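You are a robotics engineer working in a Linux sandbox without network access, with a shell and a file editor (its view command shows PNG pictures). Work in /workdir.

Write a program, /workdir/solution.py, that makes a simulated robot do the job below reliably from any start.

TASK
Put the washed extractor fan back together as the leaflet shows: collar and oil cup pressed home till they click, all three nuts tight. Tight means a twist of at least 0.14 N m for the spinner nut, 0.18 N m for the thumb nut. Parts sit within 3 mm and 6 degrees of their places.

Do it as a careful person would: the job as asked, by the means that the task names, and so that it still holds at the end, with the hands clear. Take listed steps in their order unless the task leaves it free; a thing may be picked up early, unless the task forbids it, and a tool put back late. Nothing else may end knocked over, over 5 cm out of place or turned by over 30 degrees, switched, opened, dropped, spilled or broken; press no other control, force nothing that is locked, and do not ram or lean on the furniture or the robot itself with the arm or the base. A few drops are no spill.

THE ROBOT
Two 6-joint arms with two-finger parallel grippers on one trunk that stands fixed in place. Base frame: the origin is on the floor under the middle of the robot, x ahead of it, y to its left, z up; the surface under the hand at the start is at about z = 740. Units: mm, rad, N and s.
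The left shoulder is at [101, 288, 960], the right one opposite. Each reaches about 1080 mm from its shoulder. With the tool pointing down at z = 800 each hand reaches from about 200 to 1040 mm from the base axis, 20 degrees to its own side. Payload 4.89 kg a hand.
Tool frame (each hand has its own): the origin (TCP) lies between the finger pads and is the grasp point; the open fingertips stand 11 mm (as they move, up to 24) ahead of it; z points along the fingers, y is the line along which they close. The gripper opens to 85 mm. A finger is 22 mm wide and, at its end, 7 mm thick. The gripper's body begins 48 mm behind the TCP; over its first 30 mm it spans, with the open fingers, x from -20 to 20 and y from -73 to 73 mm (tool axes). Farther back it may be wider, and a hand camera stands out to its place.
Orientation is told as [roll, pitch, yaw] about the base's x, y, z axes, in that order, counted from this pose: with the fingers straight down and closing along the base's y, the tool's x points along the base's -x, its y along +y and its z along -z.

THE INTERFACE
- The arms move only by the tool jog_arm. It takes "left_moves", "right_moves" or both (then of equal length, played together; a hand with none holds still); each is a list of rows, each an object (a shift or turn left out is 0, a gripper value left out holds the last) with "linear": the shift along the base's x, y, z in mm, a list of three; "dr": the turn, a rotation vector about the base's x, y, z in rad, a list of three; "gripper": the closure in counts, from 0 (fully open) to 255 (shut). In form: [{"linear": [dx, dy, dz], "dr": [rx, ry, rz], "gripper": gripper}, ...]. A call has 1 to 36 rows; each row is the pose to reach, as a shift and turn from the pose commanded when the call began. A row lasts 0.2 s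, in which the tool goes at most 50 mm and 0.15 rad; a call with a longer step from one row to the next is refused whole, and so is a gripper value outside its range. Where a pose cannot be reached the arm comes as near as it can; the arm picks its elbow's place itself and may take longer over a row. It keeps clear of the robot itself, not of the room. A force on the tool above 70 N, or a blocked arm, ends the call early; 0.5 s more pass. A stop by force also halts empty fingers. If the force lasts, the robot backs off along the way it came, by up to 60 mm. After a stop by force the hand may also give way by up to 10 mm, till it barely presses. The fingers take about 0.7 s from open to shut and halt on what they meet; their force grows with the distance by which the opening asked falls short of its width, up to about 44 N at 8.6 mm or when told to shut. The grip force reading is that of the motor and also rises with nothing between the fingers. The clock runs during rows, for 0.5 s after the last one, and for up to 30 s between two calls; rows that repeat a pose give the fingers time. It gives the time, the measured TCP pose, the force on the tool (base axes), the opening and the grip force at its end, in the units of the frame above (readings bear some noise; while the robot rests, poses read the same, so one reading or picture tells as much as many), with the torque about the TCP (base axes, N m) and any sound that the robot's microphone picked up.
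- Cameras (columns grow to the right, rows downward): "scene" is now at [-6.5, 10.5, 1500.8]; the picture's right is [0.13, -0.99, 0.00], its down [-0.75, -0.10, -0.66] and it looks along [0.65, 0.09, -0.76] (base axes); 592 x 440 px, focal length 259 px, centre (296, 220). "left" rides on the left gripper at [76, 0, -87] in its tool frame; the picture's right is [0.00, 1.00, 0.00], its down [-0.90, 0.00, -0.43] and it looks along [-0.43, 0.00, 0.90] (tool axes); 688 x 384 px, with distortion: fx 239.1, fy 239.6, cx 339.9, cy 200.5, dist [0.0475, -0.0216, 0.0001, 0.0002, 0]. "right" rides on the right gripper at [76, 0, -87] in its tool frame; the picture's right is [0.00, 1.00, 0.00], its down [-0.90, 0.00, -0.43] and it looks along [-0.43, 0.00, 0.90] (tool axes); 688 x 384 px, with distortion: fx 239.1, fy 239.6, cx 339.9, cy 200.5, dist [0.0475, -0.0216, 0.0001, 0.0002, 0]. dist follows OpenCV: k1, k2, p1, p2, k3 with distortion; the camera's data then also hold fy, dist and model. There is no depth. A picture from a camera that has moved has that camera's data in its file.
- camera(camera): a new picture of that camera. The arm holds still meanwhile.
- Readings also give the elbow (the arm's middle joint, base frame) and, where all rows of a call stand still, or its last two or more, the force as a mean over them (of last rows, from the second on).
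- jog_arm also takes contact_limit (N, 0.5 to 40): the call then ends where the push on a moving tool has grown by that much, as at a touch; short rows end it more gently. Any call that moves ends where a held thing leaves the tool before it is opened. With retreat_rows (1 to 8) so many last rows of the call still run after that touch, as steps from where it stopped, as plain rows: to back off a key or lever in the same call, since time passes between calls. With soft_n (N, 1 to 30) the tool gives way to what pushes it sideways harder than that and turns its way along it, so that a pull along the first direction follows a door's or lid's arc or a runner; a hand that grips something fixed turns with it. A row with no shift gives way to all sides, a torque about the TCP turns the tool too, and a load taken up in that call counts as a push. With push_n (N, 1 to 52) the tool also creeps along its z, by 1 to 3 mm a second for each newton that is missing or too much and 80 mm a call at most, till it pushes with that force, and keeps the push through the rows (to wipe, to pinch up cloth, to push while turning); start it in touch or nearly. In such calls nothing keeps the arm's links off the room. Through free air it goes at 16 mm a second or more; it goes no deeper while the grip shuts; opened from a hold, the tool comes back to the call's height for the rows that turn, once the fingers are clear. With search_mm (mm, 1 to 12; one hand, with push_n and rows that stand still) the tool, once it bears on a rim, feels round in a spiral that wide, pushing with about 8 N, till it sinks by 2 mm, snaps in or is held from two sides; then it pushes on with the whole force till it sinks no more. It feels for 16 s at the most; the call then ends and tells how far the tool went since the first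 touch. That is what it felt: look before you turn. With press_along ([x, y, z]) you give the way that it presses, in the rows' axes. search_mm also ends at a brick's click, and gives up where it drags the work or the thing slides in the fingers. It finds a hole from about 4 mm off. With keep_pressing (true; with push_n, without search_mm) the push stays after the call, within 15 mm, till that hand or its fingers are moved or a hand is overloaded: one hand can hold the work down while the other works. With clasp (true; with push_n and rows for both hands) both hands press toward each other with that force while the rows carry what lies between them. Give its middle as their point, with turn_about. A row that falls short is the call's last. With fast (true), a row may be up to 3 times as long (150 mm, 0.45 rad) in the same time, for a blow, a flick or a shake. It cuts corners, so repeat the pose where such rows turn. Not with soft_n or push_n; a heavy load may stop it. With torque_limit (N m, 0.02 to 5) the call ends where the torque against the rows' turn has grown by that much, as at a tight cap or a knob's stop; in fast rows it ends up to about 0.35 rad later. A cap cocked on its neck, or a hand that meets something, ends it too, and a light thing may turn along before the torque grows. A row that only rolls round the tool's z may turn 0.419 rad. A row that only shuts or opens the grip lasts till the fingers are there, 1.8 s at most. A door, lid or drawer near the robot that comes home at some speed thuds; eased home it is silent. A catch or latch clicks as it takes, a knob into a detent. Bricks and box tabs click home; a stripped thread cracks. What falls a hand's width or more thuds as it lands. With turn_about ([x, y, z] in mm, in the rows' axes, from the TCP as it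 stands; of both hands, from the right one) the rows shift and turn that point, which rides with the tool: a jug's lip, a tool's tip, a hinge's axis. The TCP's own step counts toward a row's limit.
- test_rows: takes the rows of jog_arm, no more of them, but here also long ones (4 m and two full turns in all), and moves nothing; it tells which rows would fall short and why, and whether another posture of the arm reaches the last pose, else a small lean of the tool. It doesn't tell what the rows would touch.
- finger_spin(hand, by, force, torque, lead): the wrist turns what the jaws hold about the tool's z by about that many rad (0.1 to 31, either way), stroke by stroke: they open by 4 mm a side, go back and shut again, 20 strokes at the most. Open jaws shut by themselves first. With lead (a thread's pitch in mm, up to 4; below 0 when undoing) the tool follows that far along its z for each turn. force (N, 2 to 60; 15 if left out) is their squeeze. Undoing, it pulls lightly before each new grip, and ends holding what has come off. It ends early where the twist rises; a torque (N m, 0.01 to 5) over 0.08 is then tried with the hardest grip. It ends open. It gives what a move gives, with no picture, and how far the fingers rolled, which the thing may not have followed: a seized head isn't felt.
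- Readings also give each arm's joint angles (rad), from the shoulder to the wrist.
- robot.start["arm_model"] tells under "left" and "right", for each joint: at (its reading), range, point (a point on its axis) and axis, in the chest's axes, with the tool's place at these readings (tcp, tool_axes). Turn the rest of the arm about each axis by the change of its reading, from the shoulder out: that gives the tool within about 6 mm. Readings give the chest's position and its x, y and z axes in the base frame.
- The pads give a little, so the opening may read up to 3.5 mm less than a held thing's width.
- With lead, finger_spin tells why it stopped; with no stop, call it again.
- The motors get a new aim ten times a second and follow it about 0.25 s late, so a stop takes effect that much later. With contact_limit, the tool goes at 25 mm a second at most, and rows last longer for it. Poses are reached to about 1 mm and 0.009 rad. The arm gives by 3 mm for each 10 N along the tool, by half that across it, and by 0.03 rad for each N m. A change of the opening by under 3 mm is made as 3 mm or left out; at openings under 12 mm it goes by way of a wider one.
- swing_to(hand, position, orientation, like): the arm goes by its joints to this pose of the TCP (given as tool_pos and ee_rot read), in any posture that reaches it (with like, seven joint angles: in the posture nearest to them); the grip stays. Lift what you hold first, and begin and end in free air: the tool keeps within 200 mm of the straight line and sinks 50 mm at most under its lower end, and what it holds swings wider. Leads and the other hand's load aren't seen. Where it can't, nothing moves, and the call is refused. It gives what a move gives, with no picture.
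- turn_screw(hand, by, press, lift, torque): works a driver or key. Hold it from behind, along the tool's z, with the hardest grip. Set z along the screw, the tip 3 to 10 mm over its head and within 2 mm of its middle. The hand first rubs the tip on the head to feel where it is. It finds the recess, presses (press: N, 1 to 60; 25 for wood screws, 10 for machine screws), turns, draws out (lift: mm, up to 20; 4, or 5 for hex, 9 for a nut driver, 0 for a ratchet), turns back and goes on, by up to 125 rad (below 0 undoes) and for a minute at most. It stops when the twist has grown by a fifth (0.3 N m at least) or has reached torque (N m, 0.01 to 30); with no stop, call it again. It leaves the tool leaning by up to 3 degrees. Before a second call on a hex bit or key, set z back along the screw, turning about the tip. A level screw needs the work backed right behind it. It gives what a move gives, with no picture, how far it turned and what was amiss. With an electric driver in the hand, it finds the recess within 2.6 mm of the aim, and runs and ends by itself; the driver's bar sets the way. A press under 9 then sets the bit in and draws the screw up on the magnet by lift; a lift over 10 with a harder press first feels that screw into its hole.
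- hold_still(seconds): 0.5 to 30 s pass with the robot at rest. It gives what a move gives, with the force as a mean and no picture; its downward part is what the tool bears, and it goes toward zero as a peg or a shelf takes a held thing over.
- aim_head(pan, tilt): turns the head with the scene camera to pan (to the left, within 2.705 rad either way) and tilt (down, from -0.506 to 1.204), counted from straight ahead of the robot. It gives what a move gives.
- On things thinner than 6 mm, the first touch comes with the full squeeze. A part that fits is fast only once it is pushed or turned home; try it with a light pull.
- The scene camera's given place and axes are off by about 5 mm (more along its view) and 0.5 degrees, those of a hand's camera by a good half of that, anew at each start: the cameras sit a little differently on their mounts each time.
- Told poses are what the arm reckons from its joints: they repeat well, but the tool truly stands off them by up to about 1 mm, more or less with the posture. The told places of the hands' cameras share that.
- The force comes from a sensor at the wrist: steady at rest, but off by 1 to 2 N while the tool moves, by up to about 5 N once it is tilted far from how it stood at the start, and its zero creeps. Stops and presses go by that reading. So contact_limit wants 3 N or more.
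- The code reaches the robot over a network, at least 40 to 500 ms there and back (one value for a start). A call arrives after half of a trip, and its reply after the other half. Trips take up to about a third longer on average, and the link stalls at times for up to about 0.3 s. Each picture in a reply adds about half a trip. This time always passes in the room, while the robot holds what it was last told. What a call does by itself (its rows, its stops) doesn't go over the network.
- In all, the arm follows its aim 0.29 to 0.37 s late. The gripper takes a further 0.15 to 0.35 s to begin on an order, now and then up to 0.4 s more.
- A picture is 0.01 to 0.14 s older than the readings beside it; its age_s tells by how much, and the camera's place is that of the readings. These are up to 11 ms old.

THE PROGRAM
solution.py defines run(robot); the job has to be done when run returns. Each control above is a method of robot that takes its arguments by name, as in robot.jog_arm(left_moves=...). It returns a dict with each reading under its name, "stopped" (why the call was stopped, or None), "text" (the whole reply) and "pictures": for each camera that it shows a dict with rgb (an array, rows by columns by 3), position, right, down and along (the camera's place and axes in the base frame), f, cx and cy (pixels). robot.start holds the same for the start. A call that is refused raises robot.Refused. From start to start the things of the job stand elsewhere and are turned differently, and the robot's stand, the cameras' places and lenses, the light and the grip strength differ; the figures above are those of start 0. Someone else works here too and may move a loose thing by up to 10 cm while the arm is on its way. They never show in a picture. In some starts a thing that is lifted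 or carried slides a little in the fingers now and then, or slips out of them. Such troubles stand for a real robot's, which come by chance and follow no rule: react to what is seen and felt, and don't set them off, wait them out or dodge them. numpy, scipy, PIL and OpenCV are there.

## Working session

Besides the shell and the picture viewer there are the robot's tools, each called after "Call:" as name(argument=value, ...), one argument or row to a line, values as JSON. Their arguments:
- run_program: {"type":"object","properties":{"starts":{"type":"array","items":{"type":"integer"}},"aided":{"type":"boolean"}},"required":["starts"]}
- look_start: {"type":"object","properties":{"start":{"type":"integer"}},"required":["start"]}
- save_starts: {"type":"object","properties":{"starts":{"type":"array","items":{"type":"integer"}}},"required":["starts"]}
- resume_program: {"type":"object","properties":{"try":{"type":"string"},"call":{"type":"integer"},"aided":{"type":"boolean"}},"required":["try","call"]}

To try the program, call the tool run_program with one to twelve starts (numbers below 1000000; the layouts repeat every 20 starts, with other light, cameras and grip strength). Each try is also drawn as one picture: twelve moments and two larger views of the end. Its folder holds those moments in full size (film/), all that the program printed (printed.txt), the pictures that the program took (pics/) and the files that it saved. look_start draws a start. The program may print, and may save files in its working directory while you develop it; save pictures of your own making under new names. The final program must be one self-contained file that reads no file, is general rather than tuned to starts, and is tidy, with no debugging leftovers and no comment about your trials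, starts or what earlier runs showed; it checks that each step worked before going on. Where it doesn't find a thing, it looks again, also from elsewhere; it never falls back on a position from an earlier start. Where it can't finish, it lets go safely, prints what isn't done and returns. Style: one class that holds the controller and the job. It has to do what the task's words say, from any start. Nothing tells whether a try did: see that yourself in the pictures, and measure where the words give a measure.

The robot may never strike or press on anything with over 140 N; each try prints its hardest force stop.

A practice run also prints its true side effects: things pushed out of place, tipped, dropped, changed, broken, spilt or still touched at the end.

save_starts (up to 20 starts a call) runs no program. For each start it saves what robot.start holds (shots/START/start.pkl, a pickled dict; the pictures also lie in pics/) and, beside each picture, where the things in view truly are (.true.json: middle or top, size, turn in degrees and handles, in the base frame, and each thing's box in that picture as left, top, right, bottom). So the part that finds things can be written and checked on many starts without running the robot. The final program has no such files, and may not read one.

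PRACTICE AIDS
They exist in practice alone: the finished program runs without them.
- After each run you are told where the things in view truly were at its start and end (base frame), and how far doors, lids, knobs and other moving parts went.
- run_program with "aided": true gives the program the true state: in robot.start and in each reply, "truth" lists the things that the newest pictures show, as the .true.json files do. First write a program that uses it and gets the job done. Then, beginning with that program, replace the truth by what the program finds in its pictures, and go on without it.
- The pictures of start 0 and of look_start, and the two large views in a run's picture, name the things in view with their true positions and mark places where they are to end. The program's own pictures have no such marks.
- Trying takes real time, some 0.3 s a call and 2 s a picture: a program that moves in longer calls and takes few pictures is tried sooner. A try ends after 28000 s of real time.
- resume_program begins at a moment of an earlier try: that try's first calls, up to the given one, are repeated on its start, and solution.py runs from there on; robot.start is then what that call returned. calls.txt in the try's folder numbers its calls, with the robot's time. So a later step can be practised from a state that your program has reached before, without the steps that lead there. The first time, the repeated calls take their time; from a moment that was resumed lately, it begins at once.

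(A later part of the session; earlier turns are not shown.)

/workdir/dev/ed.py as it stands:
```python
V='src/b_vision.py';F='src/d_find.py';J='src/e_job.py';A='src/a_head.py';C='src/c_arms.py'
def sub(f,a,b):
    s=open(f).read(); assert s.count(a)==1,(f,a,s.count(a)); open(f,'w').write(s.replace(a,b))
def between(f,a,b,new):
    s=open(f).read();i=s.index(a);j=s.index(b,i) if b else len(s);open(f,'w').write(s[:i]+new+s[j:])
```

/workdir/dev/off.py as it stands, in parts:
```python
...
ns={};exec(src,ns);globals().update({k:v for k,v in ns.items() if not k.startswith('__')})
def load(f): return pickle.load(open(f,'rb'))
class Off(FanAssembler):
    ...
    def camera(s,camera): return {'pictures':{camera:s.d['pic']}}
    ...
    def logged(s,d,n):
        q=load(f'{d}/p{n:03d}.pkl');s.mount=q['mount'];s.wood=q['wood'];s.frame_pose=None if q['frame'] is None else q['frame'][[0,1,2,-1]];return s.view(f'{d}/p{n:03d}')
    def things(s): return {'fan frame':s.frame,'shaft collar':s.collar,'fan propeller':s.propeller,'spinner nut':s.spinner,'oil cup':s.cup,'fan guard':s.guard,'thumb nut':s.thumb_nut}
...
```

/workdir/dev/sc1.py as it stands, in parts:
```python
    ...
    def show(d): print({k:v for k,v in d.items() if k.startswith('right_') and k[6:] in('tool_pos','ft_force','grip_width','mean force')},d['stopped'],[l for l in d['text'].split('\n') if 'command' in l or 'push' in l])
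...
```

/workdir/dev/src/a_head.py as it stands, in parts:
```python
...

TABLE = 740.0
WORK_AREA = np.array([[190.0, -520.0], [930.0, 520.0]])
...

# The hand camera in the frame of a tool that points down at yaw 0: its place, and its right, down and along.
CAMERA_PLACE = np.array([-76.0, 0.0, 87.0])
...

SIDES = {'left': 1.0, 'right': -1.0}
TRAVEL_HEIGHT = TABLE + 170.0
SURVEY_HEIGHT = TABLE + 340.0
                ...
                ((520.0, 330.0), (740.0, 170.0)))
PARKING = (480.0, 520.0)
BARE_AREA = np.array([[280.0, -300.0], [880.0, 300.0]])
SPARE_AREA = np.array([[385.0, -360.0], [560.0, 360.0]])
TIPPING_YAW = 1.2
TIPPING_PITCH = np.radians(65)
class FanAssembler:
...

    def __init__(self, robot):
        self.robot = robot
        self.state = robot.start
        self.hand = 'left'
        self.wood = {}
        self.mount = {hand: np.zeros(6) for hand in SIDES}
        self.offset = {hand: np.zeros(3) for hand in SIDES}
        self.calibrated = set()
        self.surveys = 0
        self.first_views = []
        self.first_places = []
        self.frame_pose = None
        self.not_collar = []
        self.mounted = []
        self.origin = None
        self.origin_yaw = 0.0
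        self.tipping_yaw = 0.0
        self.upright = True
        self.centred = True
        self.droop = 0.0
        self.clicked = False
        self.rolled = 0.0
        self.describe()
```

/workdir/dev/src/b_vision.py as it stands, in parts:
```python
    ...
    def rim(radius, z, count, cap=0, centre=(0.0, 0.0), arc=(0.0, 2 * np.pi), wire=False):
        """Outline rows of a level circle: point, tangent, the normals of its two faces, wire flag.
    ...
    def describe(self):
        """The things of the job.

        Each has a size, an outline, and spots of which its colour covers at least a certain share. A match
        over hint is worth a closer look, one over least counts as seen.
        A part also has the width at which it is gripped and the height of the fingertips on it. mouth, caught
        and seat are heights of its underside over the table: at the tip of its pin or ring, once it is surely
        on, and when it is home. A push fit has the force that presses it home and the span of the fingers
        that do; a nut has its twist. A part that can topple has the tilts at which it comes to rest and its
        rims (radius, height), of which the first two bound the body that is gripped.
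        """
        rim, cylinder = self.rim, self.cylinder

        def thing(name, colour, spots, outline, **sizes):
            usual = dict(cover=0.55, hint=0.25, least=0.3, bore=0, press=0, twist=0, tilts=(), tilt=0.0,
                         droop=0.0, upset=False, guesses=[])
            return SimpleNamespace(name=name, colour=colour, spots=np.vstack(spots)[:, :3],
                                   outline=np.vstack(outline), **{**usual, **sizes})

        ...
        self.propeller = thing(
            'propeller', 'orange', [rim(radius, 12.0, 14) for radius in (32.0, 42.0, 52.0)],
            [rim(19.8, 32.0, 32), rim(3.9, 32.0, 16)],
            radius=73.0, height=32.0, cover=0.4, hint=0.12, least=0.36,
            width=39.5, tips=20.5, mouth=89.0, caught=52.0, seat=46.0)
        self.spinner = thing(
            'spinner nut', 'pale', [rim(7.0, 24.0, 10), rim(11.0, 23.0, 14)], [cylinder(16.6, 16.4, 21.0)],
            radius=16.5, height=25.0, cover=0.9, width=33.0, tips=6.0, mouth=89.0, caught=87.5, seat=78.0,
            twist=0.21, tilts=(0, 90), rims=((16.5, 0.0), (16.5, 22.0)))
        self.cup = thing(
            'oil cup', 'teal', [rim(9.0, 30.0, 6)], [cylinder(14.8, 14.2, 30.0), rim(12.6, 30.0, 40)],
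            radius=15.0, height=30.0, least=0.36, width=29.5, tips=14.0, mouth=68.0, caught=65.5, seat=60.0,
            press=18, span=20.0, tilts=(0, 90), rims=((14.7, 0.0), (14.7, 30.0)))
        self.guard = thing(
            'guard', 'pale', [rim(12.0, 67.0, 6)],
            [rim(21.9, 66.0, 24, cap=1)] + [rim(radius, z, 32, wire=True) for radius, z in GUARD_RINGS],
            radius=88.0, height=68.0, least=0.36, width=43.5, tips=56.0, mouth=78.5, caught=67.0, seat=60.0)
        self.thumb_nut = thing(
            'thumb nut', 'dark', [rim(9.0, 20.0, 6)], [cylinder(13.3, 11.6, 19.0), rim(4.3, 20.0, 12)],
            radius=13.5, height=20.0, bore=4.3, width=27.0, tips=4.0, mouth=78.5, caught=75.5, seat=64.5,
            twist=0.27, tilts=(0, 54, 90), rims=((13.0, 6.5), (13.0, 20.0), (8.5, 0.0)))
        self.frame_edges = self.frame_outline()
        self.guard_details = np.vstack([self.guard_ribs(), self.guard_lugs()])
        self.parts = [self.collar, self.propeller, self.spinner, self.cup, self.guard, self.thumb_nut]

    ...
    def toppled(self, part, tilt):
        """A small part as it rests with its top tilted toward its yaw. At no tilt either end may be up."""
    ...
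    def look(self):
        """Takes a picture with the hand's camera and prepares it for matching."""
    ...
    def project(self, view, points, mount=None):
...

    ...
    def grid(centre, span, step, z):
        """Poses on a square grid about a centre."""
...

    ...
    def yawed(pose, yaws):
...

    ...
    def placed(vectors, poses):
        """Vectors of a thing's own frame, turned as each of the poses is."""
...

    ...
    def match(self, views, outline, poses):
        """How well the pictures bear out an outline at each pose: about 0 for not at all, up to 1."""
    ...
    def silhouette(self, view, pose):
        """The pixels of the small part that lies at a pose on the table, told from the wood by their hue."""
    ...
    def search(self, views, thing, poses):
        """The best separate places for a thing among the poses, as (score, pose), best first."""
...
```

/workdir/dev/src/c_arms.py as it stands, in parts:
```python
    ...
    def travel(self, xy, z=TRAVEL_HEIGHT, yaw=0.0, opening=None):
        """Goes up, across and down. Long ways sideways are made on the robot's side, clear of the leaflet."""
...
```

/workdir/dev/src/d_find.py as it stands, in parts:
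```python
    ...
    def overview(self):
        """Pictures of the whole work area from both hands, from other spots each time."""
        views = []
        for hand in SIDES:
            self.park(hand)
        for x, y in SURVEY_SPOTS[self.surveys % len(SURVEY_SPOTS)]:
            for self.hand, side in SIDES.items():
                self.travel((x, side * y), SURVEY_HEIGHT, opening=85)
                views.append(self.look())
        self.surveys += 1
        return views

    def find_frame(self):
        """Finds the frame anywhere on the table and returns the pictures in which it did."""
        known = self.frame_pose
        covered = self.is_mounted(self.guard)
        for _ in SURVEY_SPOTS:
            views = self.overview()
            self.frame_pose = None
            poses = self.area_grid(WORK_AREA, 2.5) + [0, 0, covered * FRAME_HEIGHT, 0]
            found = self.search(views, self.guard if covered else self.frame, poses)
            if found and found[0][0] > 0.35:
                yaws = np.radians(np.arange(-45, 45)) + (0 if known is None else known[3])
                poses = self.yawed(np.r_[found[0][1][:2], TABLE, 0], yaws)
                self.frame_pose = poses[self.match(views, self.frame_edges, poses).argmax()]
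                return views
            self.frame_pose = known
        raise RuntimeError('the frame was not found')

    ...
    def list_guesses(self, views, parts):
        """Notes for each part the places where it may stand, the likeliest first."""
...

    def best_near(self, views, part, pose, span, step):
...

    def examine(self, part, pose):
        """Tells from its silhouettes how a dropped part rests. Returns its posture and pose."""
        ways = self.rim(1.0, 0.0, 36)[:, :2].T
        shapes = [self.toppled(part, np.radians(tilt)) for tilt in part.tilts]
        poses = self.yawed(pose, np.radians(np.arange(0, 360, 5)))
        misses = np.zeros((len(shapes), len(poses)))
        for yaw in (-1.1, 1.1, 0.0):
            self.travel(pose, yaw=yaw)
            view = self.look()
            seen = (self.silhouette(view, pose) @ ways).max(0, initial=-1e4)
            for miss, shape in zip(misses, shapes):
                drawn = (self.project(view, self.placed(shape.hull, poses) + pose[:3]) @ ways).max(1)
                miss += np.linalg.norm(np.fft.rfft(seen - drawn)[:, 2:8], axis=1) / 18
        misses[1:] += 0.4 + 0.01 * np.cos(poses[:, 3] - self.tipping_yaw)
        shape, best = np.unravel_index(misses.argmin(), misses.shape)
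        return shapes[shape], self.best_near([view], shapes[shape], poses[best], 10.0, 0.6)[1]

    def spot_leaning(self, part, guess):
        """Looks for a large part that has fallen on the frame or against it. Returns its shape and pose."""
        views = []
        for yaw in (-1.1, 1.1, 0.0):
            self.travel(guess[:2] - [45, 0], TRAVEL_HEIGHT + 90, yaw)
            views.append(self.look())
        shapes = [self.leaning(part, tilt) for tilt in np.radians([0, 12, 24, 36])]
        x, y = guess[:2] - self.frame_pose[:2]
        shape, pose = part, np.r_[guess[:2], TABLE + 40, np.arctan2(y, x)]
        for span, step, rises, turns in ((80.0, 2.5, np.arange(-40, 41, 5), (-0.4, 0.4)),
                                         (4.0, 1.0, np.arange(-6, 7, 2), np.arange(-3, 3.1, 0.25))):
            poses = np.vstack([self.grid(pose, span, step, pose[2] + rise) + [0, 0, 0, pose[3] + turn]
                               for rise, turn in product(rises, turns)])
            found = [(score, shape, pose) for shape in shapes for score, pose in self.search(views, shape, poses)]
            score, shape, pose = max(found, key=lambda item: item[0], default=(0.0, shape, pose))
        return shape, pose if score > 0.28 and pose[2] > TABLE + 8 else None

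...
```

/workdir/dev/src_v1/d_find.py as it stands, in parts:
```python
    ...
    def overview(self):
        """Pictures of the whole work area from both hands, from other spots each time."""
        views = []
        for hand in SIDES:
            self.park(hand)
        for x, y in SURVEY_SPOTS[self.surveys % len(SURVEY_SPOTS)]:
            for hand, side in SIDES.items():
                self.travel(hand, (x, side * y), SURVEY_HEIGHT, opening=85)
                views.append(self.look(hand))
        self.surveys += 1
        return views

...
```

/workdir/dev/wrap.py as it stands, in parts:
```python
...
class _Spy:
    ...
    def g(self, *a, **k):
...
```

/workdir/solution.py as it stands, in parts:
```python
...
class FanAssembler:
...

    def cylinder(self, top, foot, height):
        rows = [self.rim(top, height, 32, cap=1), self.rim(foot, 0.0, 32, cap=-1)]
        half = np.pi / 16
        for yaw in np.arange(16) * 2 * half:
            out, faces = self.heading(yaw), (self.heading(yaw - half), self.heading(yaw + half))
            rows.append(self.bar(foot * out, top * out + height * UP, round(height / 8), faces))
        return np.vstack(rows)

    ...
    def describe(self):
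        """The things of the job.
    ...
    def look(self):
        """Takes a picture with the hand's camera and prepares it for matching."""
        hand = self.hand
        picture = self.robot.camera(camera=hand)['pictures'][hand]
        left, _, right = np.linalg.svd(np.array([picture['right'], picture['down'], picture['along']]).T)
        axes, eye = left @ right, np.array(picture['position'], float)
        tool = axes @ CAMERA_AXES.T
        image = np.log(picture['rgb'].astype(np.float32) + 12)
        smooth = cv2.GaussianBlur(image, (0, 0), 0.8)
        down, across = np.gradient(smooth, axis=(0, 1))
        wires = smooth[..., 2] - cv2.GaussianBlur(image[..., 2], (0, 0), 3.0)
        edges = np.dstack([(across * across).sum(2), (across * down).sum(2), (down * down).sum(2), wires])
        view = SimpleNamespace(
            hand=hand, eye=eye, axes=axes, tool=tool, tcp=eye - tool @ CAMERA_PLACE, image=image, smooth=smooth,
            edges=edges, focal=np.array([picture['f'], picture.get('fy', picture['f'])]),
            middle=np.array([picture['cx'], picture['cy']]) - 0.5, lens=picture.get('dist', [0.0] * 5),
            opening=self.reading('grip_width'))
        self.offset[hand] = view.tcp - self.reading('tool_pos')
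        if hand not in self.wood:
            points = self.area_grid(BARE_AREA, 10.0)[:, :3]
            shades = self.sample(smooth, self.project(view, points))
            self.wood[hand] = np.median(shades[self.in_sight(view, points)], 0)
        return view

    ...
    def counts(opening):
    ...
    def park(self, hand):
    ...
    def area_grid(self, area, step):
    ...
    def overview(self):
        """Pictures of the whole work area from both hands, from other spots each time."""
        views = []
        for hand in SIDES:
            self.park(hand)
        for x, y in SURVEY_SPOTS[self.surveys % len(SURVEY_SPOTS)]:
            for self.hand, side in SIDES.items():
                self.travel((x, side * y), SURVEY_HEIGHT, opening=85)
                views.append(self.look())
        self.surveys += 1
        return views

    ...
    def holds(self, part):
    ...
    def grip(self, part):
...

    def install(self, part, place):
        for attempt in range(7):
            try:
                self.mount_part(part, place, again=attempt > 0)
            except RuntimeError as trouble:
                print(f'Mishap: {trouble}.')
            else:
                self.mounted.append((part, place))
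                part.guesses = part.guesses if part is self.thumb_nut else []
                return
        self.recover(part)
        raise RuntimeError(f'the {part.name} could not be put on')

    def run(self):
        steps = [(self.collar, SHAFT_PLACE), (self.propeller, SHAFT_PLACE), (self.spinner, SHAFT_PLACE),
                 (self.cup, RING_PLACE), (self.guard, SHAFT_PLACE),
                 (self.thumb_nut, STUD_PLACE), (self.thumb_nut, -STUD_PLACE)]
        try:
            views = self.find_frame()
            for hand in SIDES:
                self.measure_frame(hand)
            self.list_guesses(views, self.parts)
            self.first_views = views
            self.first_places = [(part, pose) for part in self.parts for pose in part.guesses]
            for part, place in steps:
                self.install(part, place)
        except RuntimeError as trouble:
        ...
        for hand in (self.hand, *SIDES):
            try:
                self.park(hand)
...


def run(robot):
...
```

```bash
cd /workdir/dev; grep -v "grip_plan\|measure_frame\|finger_spin\|contact_limit" ../runs/032_start65/log.txt | awk '/install . \(collar\)/{p=1} p' | sed -E 's/ +/ /g' | cut -c1-200 | head -34; sed -i "s/^        if got!=want.*/        if b.min()<6 and want==90 or b.min()<6 and name!='thumb nut': print('BAD' if got!=want else '   ',name,tt,got,b,d[8:],n)/" t30.py; python t30.py
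```

```text
 #57 p15 t112 install r (collar) -> None 
 #63 p17 t116 refine r (view propeller) -> [ 774. -187.1 740. 0. ] s 0.53 fr 0.79 in [ 0. 0.3 -169.6] err [0. 1.9 0. ] yaw 68.0 tilt 0
 #63 p17 t116 spot r (propeller) -> (propeller [ 774. -187.1 740. 0. ]) TRUTH [([774.0, -189.0, 756.0], 0)]
 #67 p18 t124 refine r (view propeller) -> [ 774.2 -187.4 740. 0. ] s 0.62 fr 0.14 in [ 0.9 0.2 -66.8] err [0.2 1.6 0. ] yaw 68.0 tilt 0
 #69 p19 t127 refine r (view propeller) -> [ 774.4 -187.1 740. 0. ] s 0.58 fr 0.00 in [ -0.3 -0.3 -43.2] err [0.4 1.9 0. ] yaw 68.0 tilt 0
 #71 p19 t130 take r (propeller) -> True 
 #72 p19 t130 fetch r (propeller) -> None 
 #76 p20 t136 refine r (view propeller) -> [773.1 76.6 837.5 -0.1] s 0.56 fr 0.75 in [ 0.1 -0.3 -42.9] err [1.1 1.6 0.5] yaw 67.9 tilt 0
 #76 p20 t136 line_up r (propeller) -> None 
 #77 p20 t144 lower r (propeller) -> None foot 46.1
 #82 p21 t150 seen_on r (propeller) -> [773. 77.1 786. 0. ] TRUTH [([773.0, 75.0, 802.0], 0)]
 #82 p21 t150 install r (propeller) -> None 
 #89 p23 t156 refine r (view spinner nut) -> [ 633.3 -259.3 740. 0. ] s 0.55 fr 0.52 in [ -2. 1. -170.5] err [-1.7 1.7 0. ] yaw -31.0 tilt 0
 #89 p23 t156 spot r (spinner nut) -> (spinner nut [ 633.3 -259.3 740. 0. ]) TRUTH [([635.0, -261.0, 753.0], 0)]
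 #93 p24 t164 refine r (view spinner nut) -> [ 632.6 -259.7 740. 0. ] s 0.44 fr 0.00 in [ -1.2 -0.3 -60.2] err [-2.4 1.3 0. ] yaw -31.0 tilt 0
 #95 p25 t167 refine r (view spinner nut) -> [ 632.8 -259.6 740. 0. ] s 0.42 fr 0.00 in [ -0.2 -0. -29.6] err [-2.2 1.4 0. ] yaw -31.0 tilt 0
 #97 p25 t170 take r (spinner nut) -> True 
 #98 p25 t170 fetch r (spinner nut) -> None 
 #100 jog_arm t174 {} [698.2, -106.8, 874.1] [0.0, 0.004, 0.005] F [0.3, -0.4, -0.8] w 0.0 stopped in row 6 (right hand): the held thing left the tool thud 
 #100 p25 line_up (spinner nut [772.9 76.9 818. 1.2]) RAISED stopped in row 6 (right hand): the held thing left the tool; the commanded pose is now the measured one
 #102 p25 t177 recover r (spinner nut) -> None 
 #111 p28 t189 seen_on l (spinner nut) -> None TRUTH [([650.0, -113.0, 753.0], 0)]
 #127 p33 t206 examine l (spinner nut) -> (spinner nut/90 [ 650.1 -113.9 740. 195. ]) 
 #127 p33 t206 spot l (spinner nut) -> (spinner nut/90 [ 650.1 -113.9 740. 195. ]) TRUTH [([650.0, -113.0, 753.0], 0)]
 #131 p34 t215 refine l (view spinner nut/90) -> [ 645.8 -118.8 740. 195. ] s 0.20 fr 0.47 in [ 3.9 -6.2 -66.9] err [-4.2 -5.8 0. ] yaw -27.0 tilt 0
 #133 p35 t218 refine l (view spinner nut/90) -> [ 652.5 -122.3 740. 195. ] s 0.31 fr 0.11 in [ 9.2 4. -33.3] err [ 2.5 -9.3 0. ] yaw -27.0 tilt 0
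 #135 p35 t221 take l (spinner nut/90) -> True 
 #135 p35 t221 free_spot l (spinner nut) -> [412.5 0. 740. 0. ] 
 #142 p35 t235 set_down l (spinner nut) -> None 
 #155 p40 t252 examine l (spinner nut) -> (spinner nut [406.2 -0.7 740. 15. ]) 
 #155 p40 t252 spot l (spinner nut) -> (spinner nut [406.2 -0.7 740. 15. ]) TRUTH [([407.0, -1.0, 753.0], 0)]
 #159 p41 t260 refine l (view spinner nut) -> [405.1 -0.8 740. 15. ] s 0.55 fr 0.00 in [ -1.4 -0.7 -60.4] err [-1.9 0.2 0. ] yaw -83.0 tilt 0
 #161 p42 t262 refine l (view spinner nut) -> [404.9 -0.8 740. 15. ] s 0.50 fr 0.00 in [ -0.8 0. -29. ] err [-2.1 0.2 0. ] yaw -83.0 tilt 0
 #161 p42 t262 is_upright l (view spinner nut) -> True 
    spinner nut 0 0 [1.77 7.22] 022_start3 54
    oil cup 0 0 [3.7  6.15] 022_start3 73
BAD thumb nut 90 54 [2.86 2.42 4.09] 022_start3 146
    spinner nut 90 90 [6.   2.62] 022_start7 56
    spinner nut 0 0 [1.81 7.17] 022_start7 63
    spinner nut 180 0 [1.63 7.  ] 024_start19 44
    spinner nut 180 0 [1.88 6.89] 024_start19 54
    spinner nut 0 0 [1.65 7.11] 024_start2 44
    oil cup 0 0 [4.06 6.35] 024_start2 63
    spinner nut 0 0 [2.21 6.79] 024_start3 46
    oil cup 90 90 [7.24 2.52] 024_start3 73
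    oil cup 0 0 [4.49 6.62] 024_start3 80
    spinner nut 0 0 [1.57 6.98] 024_start7 43
    oil cup 0 0 [4.05 6.45] 024_start7 61
    spinner nut 90 90 [6.65 2.75] 025_start12 38
    spinner nut 180 0 [2.11 6.85] 025_start19 49
    spinner nut 90 90 [6.83 2.29] 025_start19 56
    spinner nut 0 0 [1.8 7.1] 025_start19 63
    oil cup 90 90 [6.97 1.93] 025_start19 81
    oil cup 0 0 [4.37 6.62] 025_start19 88
    thumb nut 90 90 [4.53 3.72 2.31] 025_start19 172
    spinner nut 0 0 [3.21 7.03] 025_start7 36
    spinner nut 0 0 [2.83 6.71] 026_start12 37
    spinner nut 0 0 [3.26 6.66] 026_start3 44
    oil cup 91 90 [6.66 2.54] 026_start3 69
    oil cup 91 90 [6.64 2.73] 026_start3 75
    oil cup 91 90 [6.56 2.71] 026_start3 81
    oil cup 91 90 [6.77 2.51] 026_start3 87
    oil cup 91 90 [6.67 2.61] 026_start3 93
    oil cup 91 90 [6.6  2.57] 026_start3 99
    oil cup 91 90 [6.72 2.4 ] 026_start3 105
    oil cup 91 90 [6.7  2.32] 026_start3 111
    oil cup 91 90 [6.58 2.61] 026_start3 117
    oil cup 91 90 [6.63 2.61] 026_start3 123
    oil cup 91 90 [6.57 2.29] 026_start3 129
    oil cup 91 90 [6.78 2.18] 026_start3 135
    oil cup 91 90 [6.36 2.55] 026_start3 144
    oil cup 91 90 [6.66 1.98] 026_start3 150
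    oil cup 91 90 [6.53 1.91] 026_start3 156
    oil cup 91 90 [6.66 1.93] 026_start3 162
    oil cup 91 90 [6.72 1.93] 026_start3 168
    oil cup 91 90 [6.73 1.8 ] 026_start3 174
    oil cup 91 90 [6.59 1.84] 026_start3 180
    oil cup 91 90 [6.75 1.77] 026_start3 186
    oil cup 91 90 [6.69 1.81] 026_start3 192
    oil cup 91 90 [6.71 1.8 ] 026_start3 198
    oil cup 91 90 [6.62 1.76] 026_start3 204
    oil cup 91 90 [6.66 1.75] 026_start3 210
    oil cup 91 90 [6.66 1.72] 026_start3 216
    oil cup 91 90 [6.86 1.74] 026_start3 222
    oil cup 91 90 [6.81 1.73] 026_start3 231
    oil cup 91 90 [6.77 1.84] 026_start3 237
    oil cup 91 90 [6.75 1.77] 026_start3 243
    oil cup 91 90 [6.78 1.81] 026_start3 249
    oil cup 91 90 [6.75 1.81] 026_start3 255
    oil cup 91 90 [6.82 1.77] 026_start3 261
    oil cup 91 90 [6.67 1.72] 026_start3 267
    oil cup 91 90 [6.81 1.75] 026_start3 273
    oil cup 91 90 [6.93 1.73] 026_start3 279
    oil cup 91 90 [6.87 1.87] 026_start3 285
    oil cup 91 90 [6.91 1.76] 026_start3 291
    oil cup 180 0 [1.78 6.72] 026_start3 298
    oil cup 90 90 [6.26 1.64] 026_start3 305
    oil cup 0 0 [3.99 6.39] 026_start3 312
    spinner nut 0 0 [2.67 6.62] 026_start7 49
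    oil cup 90 90 [6.82 1.47] 026_start7 68
    oil cup 180 0 [1.82 6.83] 026_start7 75
    oil cup 90 90 [7.63 4.26] 026_start7 82
    oil cup 0 0 [4.37 6.48] 026_start7 89
    thumb nut 90 90 [4.27 3.32 2.47] 026_start7 113
    thumb nut 90 90 [4.83 3.91 2.17] 026_start7 127
    thumb nut 90 90 [4.77 3.85 2.44] 026_start7 172
    spinner nut 0 0 [2.06 7.13] 029_start27 99
    spinner nut 90 90 [7.23 2.64] 029_start31 36
    spinner nut 0 0 [2.19 6.71] 029_start31 43
    oil cup 0 0 [4.35 6.38] 030_start10 45
    spinner nut 0 0 [1.74 6.98] 030_start2 34
    oil cup 90 90 [6.61 1.61] 030_start4 53
    oil cup 0 0 [4.19 6.51] 030_start4 60
    thumb nut 90 90 [4.53 3.7  2.31] 030_start5 79
    oil cup 90 90 [6.58 1.51] 031_start4 86
    oil cup 180 0 [1.78 6.86] 031_start4 93
    oil cup 90 90 [6.6  1.89] 031_start4 100
    oil cup 0 0 [4.22 6.55] 031_start4 107
    oil cup 0 0 [4.31 6.55] 032_start64 45
    spinner nut 0 0 [2.12 6.94] 032_start65 40
    oil cup 0 0 [4.55 6.49] 032_start65 49
    oil cup 90 90 [6.49 1.95] 036_start71 53
    oil cup 0 0 [4.09 6.42] 036_start71 60
    thumb nut 90 90 [4.67 4.5  2.58] 038_start75 58
    thumb nut 90 90 [5.2  4.55 2.7 ] 038_start75 65
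    thumb nut 90 90 [5.13 4.16 2.54] 038_start75 128
281
```

```bash
cd /workdir/dev; cat > t31.py <<'E'
from off import *
import re,collections
o=Off();seen_n=collections.Counter()
for f in sorted(glob.glob('../runs/02[2-9]*/log.txt')+glob.glob('../runs/03*/log.txt')):
    d=f[:-8]
    for l in open(f):
        m=re.search(r' p(\d+) t\d+ examine \w \((thumb nut|oil cup|spinner nut)\) -> \(([^\[]*)\[\s*([-\d.]+)\s+([-\d.]+)',l)
        if not m: continue
        n=int(m[1]);name=m[2]
        views=[o.logged(d,k) for k in (n-2,n-1,n)]
        xy=np.array([float(m[4]),float(m[5])]);T=[t for t in views[-1].truth if t['name']==name]
        if not T: continue
        t=min(T,key=lambda t:np.hypot(*(t['centre'][:2]-xy)));off=np.hypot(*(t['centre'][:2]-views[-1].tcp[:2]))
        if off>20: continue
        part=o.things()[name];pose=np.r_[views[-1].tcp[:2],740,0]
        ways=o.rim(1.0,0.0,36)[:,:2].T
        shapes=[o.toppled(part,np.radians(x)) for x in part.tilts];poses=o.yawed(pose,np.radians(np.arange(0,360,5)))
        M=np.zeros((3,len(shapes),len(poses)))
        for i,v in enumerate(views):
            seen=(o.silhouette(v,pose)@ways).max(0,initial=-1e4)
            for k,s in enumerate(shapes):
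                drawn=(o.project(v,o.placed(s.hull,poses)+pose[:3])@ways).max(1)
                M[i,k]=np.linalg.norm(np.fft.rfft(seen-drawn)[:,2:8],axis=1)/18
        b=M.sum(0).min(1);key=(d,name,round(t['tilt']/10),b.min()>6)
        seen_n[key]+=1
        if seen_n[key]>(2 if b.min()>6 else 1): continue
        t0=time.time();sc=[]
        for s in shapes:
            P=np.vstack([o.grid(pose,9.0,1.0,740)+[0,0,0,y] for y in (np.radians(np.arange(0,360 if 0<s.tilt<1.5 else 180,10)) if s.tilt else [0])])
            S=o.match(views,s.outline,P);sc.append(S.max())
        print('DIRTY' if b.min()>6 else '     ',name,t['tilt'],'off %.0f'%off,'z',t['centre'][2],b.round(1),np.array(sc),d[8:],n,'%.1fs'%(time.time()-t0))
E
python t31.py | sort
```

```text
      oil cup 0 off 0 z 755.0 [4.2 6.5] [0.7  0.51] 031_start4 107 1.0s
      oil cup 0 off 1 z 755.0 [4.1 6.4] [0.65 0.44] 024_start2 63 0.9s
      oil cup 0 off 1 z 755.0 [4.1 6.5] [0.74 0.51] 024_start7 61 0.9s
      oil cup 0 off 1 z 755.0 [4.2 6.5] [0.7  0.49] 030_start4 60 0.9s
      oil cup 0 off 1 z 755.0 [4.3 6.4] [0.67 0.45] 030_start10 45 0.9s
      oil cup 0 off 1 z 755.0 [4.3 6.5] [0.63 0.44] 032_start64 45 1.0s
      oil cup 0 off 1 z 755.0 [4.4 6.5] [0.67 0.43] 026_start7 89 1.0s
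      oil cup 0 off 1 z 755.0 [4.5 6.6] [0.66 0.45] 024_start3 80 0.9s
      oil cup 0 off 2 z 755.0 [3.7 6.2] [0.71 0.5 ] 022_start3 73 1.0s
      oil cup 0 off 2 z 755.0 [4.  6.4] [0.68 0.47] 026_start3 312 0.9s
      oil cup 0 off 2 z 755.0 [4.4 6.6] [0.68 0.47] 025_start19 88 0.9s
      oil cup 0 off 2 z 755.0 [4.6 6.5] [0.69 0.45] 032_start65 49 1.0s
      oil cup 0 off 3 z 755.0 [4.1 6.4] [0.69 0.48] 036_start71 60 1.0s
      oil cup 180 off 1 z 755.0 [1.8 6.8] [0.79 0.49] 026_start7 75 1.0s
      oil cup 180 off 1 z 755.0 [1.8 6.9] [0.8  0.53] 031_start4 93 1.0s
      oil cup 180 off 2 z 755.0 [1.8 6.7] [0.78 0.52] 026_start3 298 1.0s
      oil cup 90 off 1 z 755.0 [7.2 2.5] [0.5 0.6] 024_start3 73 0.9s
      oil cup 90 off 2 z 755.0 [6.8 1.5] [0.53 0.73] 026_start7 68 1.0s
      oil cup 90 off 4 z 755.0 [6.5 2. ] [0.49 0.66] 036_start71 53 1.0s
      oil cup 90 off 4 z 755.0 [6.6 1.5] [0.5  0.72] 031_start4 86 0.9s
      oil cup 90 off 4 z 755.0 [6.6 1.6] [0.5  0.68] 030_start4 53 0.8s
      oil cup 90 off 4 z 755.0 [7.  1.9] [0.52 0.71] 025_start19 81 0.9s
      oil cup 91 off 1 z 755.0 [6.7 2.5] [0.53 0.68] 026_start3 69 0.9s
      spinner nut 0 off 0 z 753.0 [1.6 7. ] [0.76 0.43] 024_start7 43 0.8s
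      spinner nut 0 off 0 z 753.0 [2.7 6.6] [0.72 0.43] 026_start7 49 0.8s
      spinner nut 0 off 1 z 753.0 [1.8 7.2] [0.76 0.45] 022_start3 54 0.9s
      spinner nut 0 off 1 z 753.0 [2.1 6.9] [0.72 0.44] 032_start65 40 0.9s
      spinner nut 0 off 1 z 753.0 [2.2 6.7] [0.74 0.45] 029_start31 43 0.8s
      spinner nut 0 off 1 z 753.0 [2.2 6.8] [0.77 0.46] 024_start3 46 0.8s
      spinner nut 0 off 2 z 753.0 [1.6 7.1] [0.73 0.44] 024_start2 44 0.8s
      spinner nut 0 off 2 z 753.0 [1.7 7. ] [0.74 0.47] 030_start2 34 0.8s
      spinner nut 0 off 2 z 753.0 [1.8 7.2] [0.75 0.45] 022_start7 63 0.8s
      spinner nut 0 off 2 z 753.0 [2.1 7.1] [0.77 0.47] 029_start27 99 0.8s
      spinner nut 0 off 2 z 753.0 [3.3 6.7] [0.68 0.47] 026_start3 44 0.8s
      spinner nut 0 off 3 z 753.0 [1.8 7.1] [0.77 0.47] 025_start19 63 0.7s
      spinner nut 0 off 3 z 753.0 [2.8 6.7] [0.76 0.47] 026_start12 37 0.8s
      spinner nut 180 off 2 z 752.0 [1.6 7. ] [0.78 0.44] 024_start19 44 0.8s
      spinner nut 180 off 2 z 752.0 [2.1 6.9] [0.77 0.46] 025_start19 49 0.7s
      spinner nut 90 off 2 z 757.0 [6.7 2.8] [0.51 0.72] 025_start12 38 0.8s
      spinner nut 90 off 3 z 757.0 [6.  2.6] [0.44 0.65] 022_start7 56 0.8s
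      spinner nut 90 off 3 z 757.0 [7.2 2.6] [0.46 0.64] 029_start31 36 0.8s
      spinner nut 90 off 4 z 757.0 [6.8 2.3] [0.52 0.73] 025_start19 56 0.8s
      thumb nut 0 off 0 z 750.0 [2.  1.8 3.7] [0.63 0.63 0.44] 030_start5 86 2.1s
      thumb nut 0 off 1 z 750.0 [1.9 1.9 3.9] [0.64 0.63 0.43] 022_start3 109 2.0s
      thumb nut 0 off 1 z 750.0 [1.9 1.9 3.9] [0.64 0.63 0.43] 026_start3 341 2.1s
      thumb nut 0 off 1 z 750.0 [2.1 1.8 3.9] [0.65 0.65 0.43] 038_start75 72 2.1s
      thumb nut 0 off 1 z 750.0 [2.2 1.8 3.9] [0.62 0.61 0.44] 024_start2 88 2.0s
      thumb nut 0 off 2 z 750.0 [2.2 1.8 4. ] [0.59 0.58 0.46] 026_start7 134 2.0s
      thumb nut 0 off 3 z 750.0 [2.  1.8 4.2] [0.64 0.63 0.44] 027_start33 68 2.0s
      thumb nut 0 off 3 z 750.0 [2.4 2.  4. ] [0.63 0.63 0.43] 025_start19 118 2.0s
      thumb nut 0 off 6 z 750.0 [2.  1.6 3.8] [0.52 0.54 0.47] 024_start7 85 1.9s
      thumb nut 180 off 2 z 750.0 [1.5 1.9 3.8] [0.67 0.68 0.51] 038_start75 89 2.1s
      thumb nut 180 off 2 z 750.0 [2.  2.  3.9] [0.64 0.64 0.47] 022_start3 124 2.0s
      thumb nut 180 off 3 z 750.0 [1.8 2.  3.6] [0.64 0.65 0.47] 030_start5 72 2.1s
      thumb nut 180 off 3 z 750.0 [1.9 2.  3.6] [0.65 0.63 0.45] 025_start19 165 2.0s
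      thumb nut 180 off 4 z 750.0 [1.7 1.9 3.6] [0.62 0.64 0.47] 024_start3 105 1.9s
      thumb nut 53 off 1 z 753.0 [3.2 1.6 3. ] [0.62 0.64 0.44] 025_start19 125 1.9s
      thumb nut 53 off 2 z 753.0 [3.  1.5 3.2] [0.65 0.67 0.45] 038_start75 79 2.0s
      thumb nut 90 off 1 z 754.0 [4.5 3.7 2.3] [0.57 0.59 0.53] 030_start5 79 2.1s
      thumb nut 90 off 1 z 754.0 [4.5 3.7 2.3] [0.57 0.6  0.55] 025_start19 172 2.0s
      thumb nut 90 off 1 z 754.0 [4.7 4.5 2.6] [0.55 0.56 0.63] 038_start75 58 2.1s
      thumb nut 90 off 2 z 754.0 [4.3 3.3 2.5] [0.56 0.56 0.56] 026_start7 113 2.1s
DIRTY spinner nut 0 off 1 z 753.0 [19.3 14.3] [0.61 0.41] 032_start65 33 0.9s
DIRTY spinner nut 90 off 2 z 757.0 [20.7 19.3] [0.44 0.59] 029_start27 43 0.8s
DIRTY spinner nut 90 off 3 z 757.0 [17.3 16.7] [0.44 0.62] 029_start27 35 0.8s
DIRTY thumb nut 0 off 0 z 750.0 [12.9 13.4 13.3] [0.5  0.53 0.43] 024_start7 141 1.9s
DIRTY thumb nut 0 off 1 z 750.0 [ 9.7 10.  10.1] [0.52 0.54 0.42] 024_start7 146 2.0s
DIRTY thumb nut 180 off 1 z 750.0 [19.  18.1 18.8] [0.57 0.57 0.47] 026_start7 160 2.2s
DIRTY thumb nut 180 off 3 z 750.0 [12.1 11.4 12.5] [0.57 0.57 0.47] 026_start7 165 2.1s
DIRTY thumb nut 90 off 1 z 753.0 [25.1 24.6 23.7] [0.5  0.51 0.47] 030_start6 67 2.1s
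DIRTY thumb nut 90 off 4 z 753.0 [19.8 18.1 18.9] [0.52 0.52 0.48] 030_start6 72 2.0s
```

```bash
cd /workdir/dev; python - <<'E'
from ed import *
s=open('src/d_find.py').read()
a=s.index('    def examine(');b=s.index('    def spot_leaning(')
s=s[:a]+'''    def examine(self, part, pose):
        """Tells how a small part rests and returns that shape and its pose.

        It goes by the silhouettes, or by the edges where those run into something else.
        """
        views = self.look_round(pose, TRAVEL_HEIGHT)
        ways = self.rim(1.0, 0.0, 36)[:, :2].T
        shapes = [self.toppled(part, np.radians(tilt)) for tilt in part.tilts]
        poses = self.yawed(pose, np.radians(np.arange(0, 360, 5)))
        misses = np.zeros((len(shapes), len(poses)))
        for view in views:
            seen = (self.silhouette(view, pose) @ ways).max(0, initial=-1e4)
            for miss, shape in zip(misses, shapes):
                drawn = (self.project(view, self.placed(shape.hull, poses) + pose[:3]) @ ways).max(1)
                miss += np.linalg.norm(np.fft.rfft(seen - drawn)[:, 2:8], axis=1) / 18
        if misses.min() > 6:
            misses = -10 * np.array([[self.best_near(views, s, p, 6.0, 1.0)[0] for p in poses] for s in shapes])
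        misses += np.vstack(list(part.tilts.values())) + 0.01 * np.cos(poses[:, 3] - self.tipping_yaw)
        shape, best = np.unravel_index(misses.argmin(), misses.shape)
        return shapes[shape], self.best_near(views, shapes[shape], poses[best], 10.0, 0.6)[1]

'''+s[b:]
open('src/d_find.py','w').write(s)
sub(F,'''        views = []
        for yaw in (-1.1, 1.1, 0.0):
            self.travel(guess[:2] - [45, 0], TRAVEL_HEIGHT + 90, yaw)
            views.append(self.look())
''','''        views = self.look_round(guess[:2] - [45, 0], TRAVEL_HEIGHT + 90)
''')
sub(F,'''    def find_frame(self):''','''    def look_round(self, xy, z):
        """Pictures from over a point with the hand turned three ways."""
        views = []
        for yaw in (-1.1, 1.1, 0.0):
            self.travel(xy, z, yaw)
            views.append(self.look())
        return views

    def find_frame(self):''')
sub(V,"twist=0, tilts=(), tilt=0.0,","twist=0, tilts={}, tilt=0.0,")
sub(V,"twist=0.21, tilts=(0, 90),","twist=0.21, tilts={0: 0.0, 90: 0.4},")
sub(V,"span=20.0, tilts=(0, 90),","span=20.0, tilts={0: 0.0, 90: 0.4},")
sub(V,"tilts=(0, 54, 90),","tilts={0: 0.0, 54: 1.0, 90: 0.4},")
sub(V,'''        that do; a nut has its twist. A part that can topple has the tilts at which it comes to rest and its
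        rims (radius, height), of which the first two bound the body that is gripped.
''','''        that do; a nut has its twist. A part that can topple has the tilts at which it comes to rest, each with
        the margin by which it has to fit best, and its rims (radius, height), of which the first two bound the
        body that is gripped.
''')
E
cat > t32.py <<'E'
from off import *
import re,collections
o=Off();o.tipping_yaw=0;seen_n=collections.Counter();E=collections.defaultdict(list)
for f in sorted(glob.glob('../runs/02[2-9]*/log.txt')+glob.glob('../runs/03*/log.txt')):
    d=f[:-8]
    for l in open(f):
        m=re.search(r' p(\d+) t\d+ examine \w \((thumb nut|oil cup|spinner nut)\) -> \(([^\[]*)\[\s*([-\d.]+)\s+([-\d.]+)',l)
        if not m: continue
        n=int(m[1]);name=m[2]
        views=[o.logged(d,k) for k in (n-2,n-1,n)]
        xy=np.array([float(m[4]),float(m[5])]);T=[t for t in views[-1].truth if t['name']==name]
        if not T: continue
        t=min(T,key=lambda t:np.hypot(*(t['centre'][:2]-xy)));off=np.hypot(*(t['centre'][:2]-views[-1].tcp[:2]))
        key=(d,name,round(t['tilt']/10));seen_n[key]+=1
        if off>20 or seen_n[key]>5: continue
        o.look_round=lambda *a:views;part=o.things()[name]
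        s,p=o.examine(part,np.r_[views[-1].tcp[:2],740,0]);got=round(np.degrees(s.tilt));tt=t['tilt']
        want=0 if tt<15 or tt>165 else min(list(part.tilts)[1:],key=lambda x:abs(x-min(tt,180-tt)))
        E[name,want].append((got==want,np.hypot(*(p[:2]-t['centre'][:2])),np.hypot(*(xy-t['centre'][:2]))))
        if got!=want: print('BAD',name,tt,got,d[8:],n)
for k,v in E.items(): v=np.array(v);print(k,len(v),v.mean(0),v.max(0))
E
python t32.py; awk 'length>120{print FILENAME": "FNR": "length}' src/*.py
```

```text
BAD thumb nut 90 0 030_start6 67
BAD thumb nut 90 0 030_start6 72
BAD thumb nut 90 0 030_start6 77
BAD thumb nut 90 0 030_start6 82
BAD thumb nut 90 0 030_start6 87
('spinner nut', 0) 17 [1.   1.23 1.17] [1.   2.14 2.25]
('oil cup', 0) 16 [1.   1.28 1.56] [1.   2.12 3.1 ]
('thumb nut', 0) 33 [1.   2.11 2.85] [1.   6.87 7.35]
('spinner nut', 90) 9 [1.   1.6  6.45] [ 1.    2.76 13.95]
('oil cup', 90) 13 [1.   1.16 1.36] [1.   2.33 2.14]
('thumb nut', 54) 2 [1.   2.7  2.45] [1.   2.76 3.2 ]
('thumb nut', 90) 13 [0.62 2.53 3.73] [1.   3.08 6.5 ]
```

```bash
cd /workdir/dev; python - <<'E'
from ed import *
s=open('src/a_head.py').read()
a=s.index('TABLE = 740.0');b=s.index('# The hand camera in')
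s=s[:a]+'''# The table: its height, the part that is searched, the part that shows the wood's colour, and the
# part on which things may be put down for a new grip. Areas are [[x, y] least, [x, y] most].
TABLE = 740.0
WORK_AREA = np.array([[190.0, -520.0], [930.0, 520.0]])
BARE_AREA = np.array([[280.0, -300.0], [880.0, 300.0]])
SPARE_AREA = np.array([[385.0, -360.0], [560.0, 360.0]])

# The fan. Places are in the frame's own axes; tiers are the (radius, height) steps that bound a large part.
FRAME_HALF = 110.0
FRAME_HEIGHT = 60.0
FRAME_HOLE = 78.0
SHAFT_PLACE = np.array([0.0, 0.0])
RING_PLACE = np.array([87.0, -87.0])
STUD_PLACE = np.array([90.0, 90.0])
GUARD_RINGS = ((36.0, 50.0), (50.8, 47.8), (65.8, 44.8))
TIERS = {'guard': ((24, 68), (68, 53), (79, 42), (88, 25)), 'propeller': ((20, 32), (73, 19))}
NUT_FLUTES = 13

# The threads: their pitch, the roll before which a stop means a jam, and the roll of a last nip.
THREAD_PITCH = 1.25
LEAST_ROLL = 20.0
NIP = 0.35

'''+s[b:]
s=s.replace('''SIDES = {'left': 1.0, 'right': -1.0}
''','''# The hands. Spots are given for the left one and mirrored for the right.
SIDES = {'left': 1.0, 'right': -1.0}
''')
s=s.replace('''PARKING = (480.0, 520.0)
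BARE_AREA = np.array([[280.0, -300.0], [880.0, 300.0]])
SPARE_AREA = np.array([[385.0, -360.0], [560.0, 360.0]])
''','''PARKING = (480.0, 520.0)
''')
a=s.index('    def __init__')
s=s[:a]+'''    def __init__(self, robot):
        self.robot = robot
        self.state = robot.start
        self.hand = 'left'

        # What is learnt about each hand's camera.
        self.wood = {}
        self.mount = {hand: np.zeros(6) for hand in SIDES}
        self.offset = {hand: np.zeros(3) for hand in SIDES}
        self.calibrated = set()

        # What is known about the table and the fan.
        self.surveys = 0
        self.first_views = []
        self.first_places = []
        self.frame_pose = None
        self.not_collar = []
        self.mounted = []

        # What is known about the part in hand.
        self.origin = None
        self.origin_yaw = 0.0
        self.tipping_yaw = 0.0
        self.upright = True
        self.centred = True
        self.droop = 0.0
        self.clicked = False
        self.rolled = 0.0

        self.describe()
'''
open('src/a_head.py','w').write(s)
sub(F,'''            for self.hand, side in SIDES.items():
                self.travel(''','''            for hand, side in SIDES.items():
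                self.hand = hand
                self.travel(''')
def doc(f,sig,text):
    s=open(f if '/' in f else 'src/'+f).read()
    i=s.index('    def '+sig);j=s.index(':\n',i)+2
    assert not s[j:].lstrip().startswith('"""'),sig
    open(f if '/' in f else 'src/'+f,'w').write(s[:j]+'        """'+text+'"""\n'+s[j:])
print(V,F,J,A,C)
doc(V,'cylinder(','Outline rows of an upright cylinder with the given radii at its top and foot.')
doc(V,'project(','The pixels at which points of the base frame show.')
doc(V,'yawed(','Copies of a pose, one for each yaw.')
doc(F,'area_grid(','Poses on the table all over an area.')
doc(F,'best_near(',"The best match of a part's outline on a grid about a pose, as (score, pose).")
doc(C,'counts(',"The gripper's closure for an opening in mm.")
doc(C,'park(','Takes a hand out of the work area.')
doc(J,'holds(',"Whether the fingers stand at a part's width.")
doc(J,'install(','Puts a part in its place, with further goes after mishaps.')
doc(J,'run(self','Does the whole job, says what is left undone, and takes the hands clear.')
E
./build.sh; awk 'length>120{print FILENAME": "FNR": "length}' ../solution.py; python -m pyflakes ../solution.py 2>&1 | head; python -m pycodestyle --max-line-length=120 ../solution.py 2>&1 | head; sed -n 1,95p ../solution.py; grep -n "print(\|open(\|truth" ../solution.py; wc ../solution.py
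```

```text
src/b_vision.py src/d_find.py src/e_job.py src/a_head.py src/c_arms.py
python3.13: No module named pyflakes
python3.13: No module named pycodestyle
"""Puts the washed extractor fan back together in the leaflet's order.

Collar, propeller and spinner nut go on the shaft, the oil cup into its ring, the guard over
the two studs and the thumb nuts onto them. Things are found by fitting their outlines to the
pictures of the hand cameras. A pose is [x, y, z, yaw] of the middle of a thing's underside,
in mm and rad.
"""
import re
from itertools import product
from types import SimpleNamespace

import cv2
import numpy as np
from scipy.ndimage import gaussian_filter1d
from scipy.optimize import least_squares
from scipy.spatial.transform import Rotation

# The table: its height, the part that is searched, the part that shows the wood's colour, and the
# part on which things may be put down for a new grip. Areas are [[x, y] least, [x, y] most].
TABLE = 740.0
WORK_AREA = np.array([[190.0, -520.0], [930.0, 520.0]])
BARE_AREA = np.array([[280.0, -300.0], [880.0, 300.0]])
SPARE_AREA = np.array([[385.0, -360.0], [560.0, 360.0]])

# The fan. Places are in the frame's own axes; tiers are the (radius, height) steps that bound a large part.
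FRAME_HALF = 110.0
FRAME_HEIGHT = 60.0
FRAME_HOLE = 78.0
SHAFT_PLACE = np.array([0.0, 0.0])
RING_PLACE = np.array([87.0, -87.0])
STUD_PLACE = np.array([90.0, 90.0])
GUARD_RINGS = ((36.0, 50.0), (50.8, 47.8), (65.8, 44.8))
TIERS = {'guard': ((24, 68), (68, 53), (79, 42), (88, 25)), 'propeller': ((20, 32), (73, 19))}
NUT_FLUTES = 13

# The threads: their pitch, the roll before which a stop means a jam, and the roll of a last nip.
THREAD_PITCH = 1.25
LEAST_ROLL = 20.0
NIP = 0.35

# The hand camera in the frame of a tool that points down at yaw 0: its place, and its right, down and along.
CAMERA_PLACE = np.array([-76.0, 0.0, 87.0])
CAMERA_AXES = np.array([[0.0, 1.0, 0.0], [0.9026, 0.0, 0.4305], [0.4305, 0.0, -0.9026]]).T
UP = np.array([0.0, 0.0, 1.0])

# The hands. Spots are given for the left one and mirrored for the right.
SIDES = {'left': 1.0, 'right': -1.0}
TRAVEL_HEIGHT = TABLE + 170.0
SURVEY_HEIGHT = TABLE + 340.0
SURVEY_SPOTS = (((420.0, 230.0), (680.0, 230.0)),
                ((340.0, 170.0), (600.0, 170.0), (760.0, 340.0)),
                ((520.0, 330.0), (740.0, 170.0)))
PARKING = (480.0, 520.0)
TIPPING_YAW = 1.2
TIPPING_PITCH = np.radians(65)


class FanAssembler:
    """The controller of both arms and the job itself. A step that goes wrong raises RuntimeError."""

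    def __init__(self, robot):
        self.robot = robot
        self.state = robot.start
        self.hand = 'left'

        # What is learnt about each hand's camera.
        self.wood = {}
        self.mount = {hand: np.zeros(6) for hand in SIDES}
        self.offset = {hand: np.zeros(3) for hand in SIDES}
        self.calibrated = set()

        # What is known about the table and the fan.
        self.surveys = 0
        self.first_views = []
        self.first_places = []
        self.frame_pose = None
        self.not_collar = []
        self.mounted = []

        # What is known about the part in hand.
        self.origin = None
        self.origin_yaw = 0.0
        self.tipping_yaw = 0.0
        self.upright = True
        self.centred = True
        self.droop = 0.0
        self.clicked = False
        self.rolled = 0.0

        self.describe()

    # ------------------------------------------------------------------ shapes

    @staticmethod
    def rim(radius, z, count, cap=0, centre=(0.0, 0.0), arc=(0.0, 2 * np.pi), wire=False):
1063:                print(f'Mishap: {trouble}.')
1086:            print(f'Stopped: {trouble}. Not done:', ', '.join(part.name for part, _ in steps[len(self.mounted):]))
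1091:                print(f'The {hand} hand could not be parked: {trouble}.')
 1095  6836 57554 ../solution.py
```

```bash
cd /workdir/dev; cat > t33.py <<'E'
from off import *
import off,re
o=Off();done=set()
for d in sorted(glob.glob('../runs/03[2678]_start*')+glob.glob('../runs/029_start*'),reverse=True):
    k=int(d.split('start')[1])%20
    if k in done: continue
    done.add(k)
    q=load(d+'/p011.pkl');o.mount=q['mount'];o.wood=q['wood'];o.frame_pose=q['frame']
    views=[o.view(f'{d}/p{n:03d}') for n in (1,2,3,4)];res=[]
    for area in ([[190,-520],[930,520]],[[190,-560],[960,560]]):
        ns['WORK_AREA']=np.array(area,float);o.list_guesses(views,o.parts)
        res.append({p.name:[g[:2].round(-1).tolist() for g in p.guesses] for p in o.parts})
    diff={n:(res[0][n],res[1][n]) for n in res[0] if len(res[0][n])!=len(res[1][n]) or any(np.hypot(*np.subtract(a,b))>20 for a,b in zip(res[0][n][:1],res[1][n][:1]))}
    print(d[8:],[len(v) for v in res[1].values()],diff,flush=True)
E
timeout 570 python t33.py
```

```text
038_start78 [3, 1, 1, 1, 1, 3] {}
038_start77 [3, 1, 1, 1, 1, 3] {}
038_start76 [3, 1, 1, 1, 1, 2] {}
038_start75 [3, 1, 1, 1, 1, 2] {}
038_start74 [3, 1, 1, 2, 1, 3] {}
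038_start73 [3, 1, 1, 1, 1, 3] {}
037_start72 [3, 1, 1, 1, 1, 4] {'thumb nut': ([[370.0, 260.0], [320.0, 140.0], [380.0, -80.0]], [[370.0, 260.0], [320.0, 140.0], [380.0, -80.0], [500.0, -520.0]])}
037_start71 [3, 1, 1, 1, 1, 3] {}
036_start70 [3, 1, 1, 1, 1, 3] {}
032_start69 [3, 1, 1, 1, 1, 2] {}
032_start68 [3, 1, 2, 1, 1, 3] {}
032_start67 [3, 1, 2, 1, 1, 3] {}
032_start66 [3, 1, 1, 1, 1, 3] {}
032_start65 [3, 1, 1, 1, 1, 2] {}
032_start64 [3, 1, 1, 1, 1, 2] {}
032_start63 [3, 1, 1, 1, 1, 3] {}
```

```bash
cd /workdir/dev; sed -i 's/WORK_AREA = np.array(\[\[190.0, -520.0\], \[930.0, 520.0\]\])/WORK_AREA = np.array([[190.0, -550.0], [950.0, 550.0]])/' src/a_head.py; grep -n "^WORK_AREA" src/a_head.py; cp -r src src_v7; ./build.sh; md5sum ../solution.py; tail -3 ../solution.py
```

```text
21:WORK_AREA = np.array([[190.0, -550.0], [950.0, 550.0]])
076d64e81e1c5d77217176de661cbe70  ../solution.py

def run(robot):
    FanAssembler(robot).run()
```

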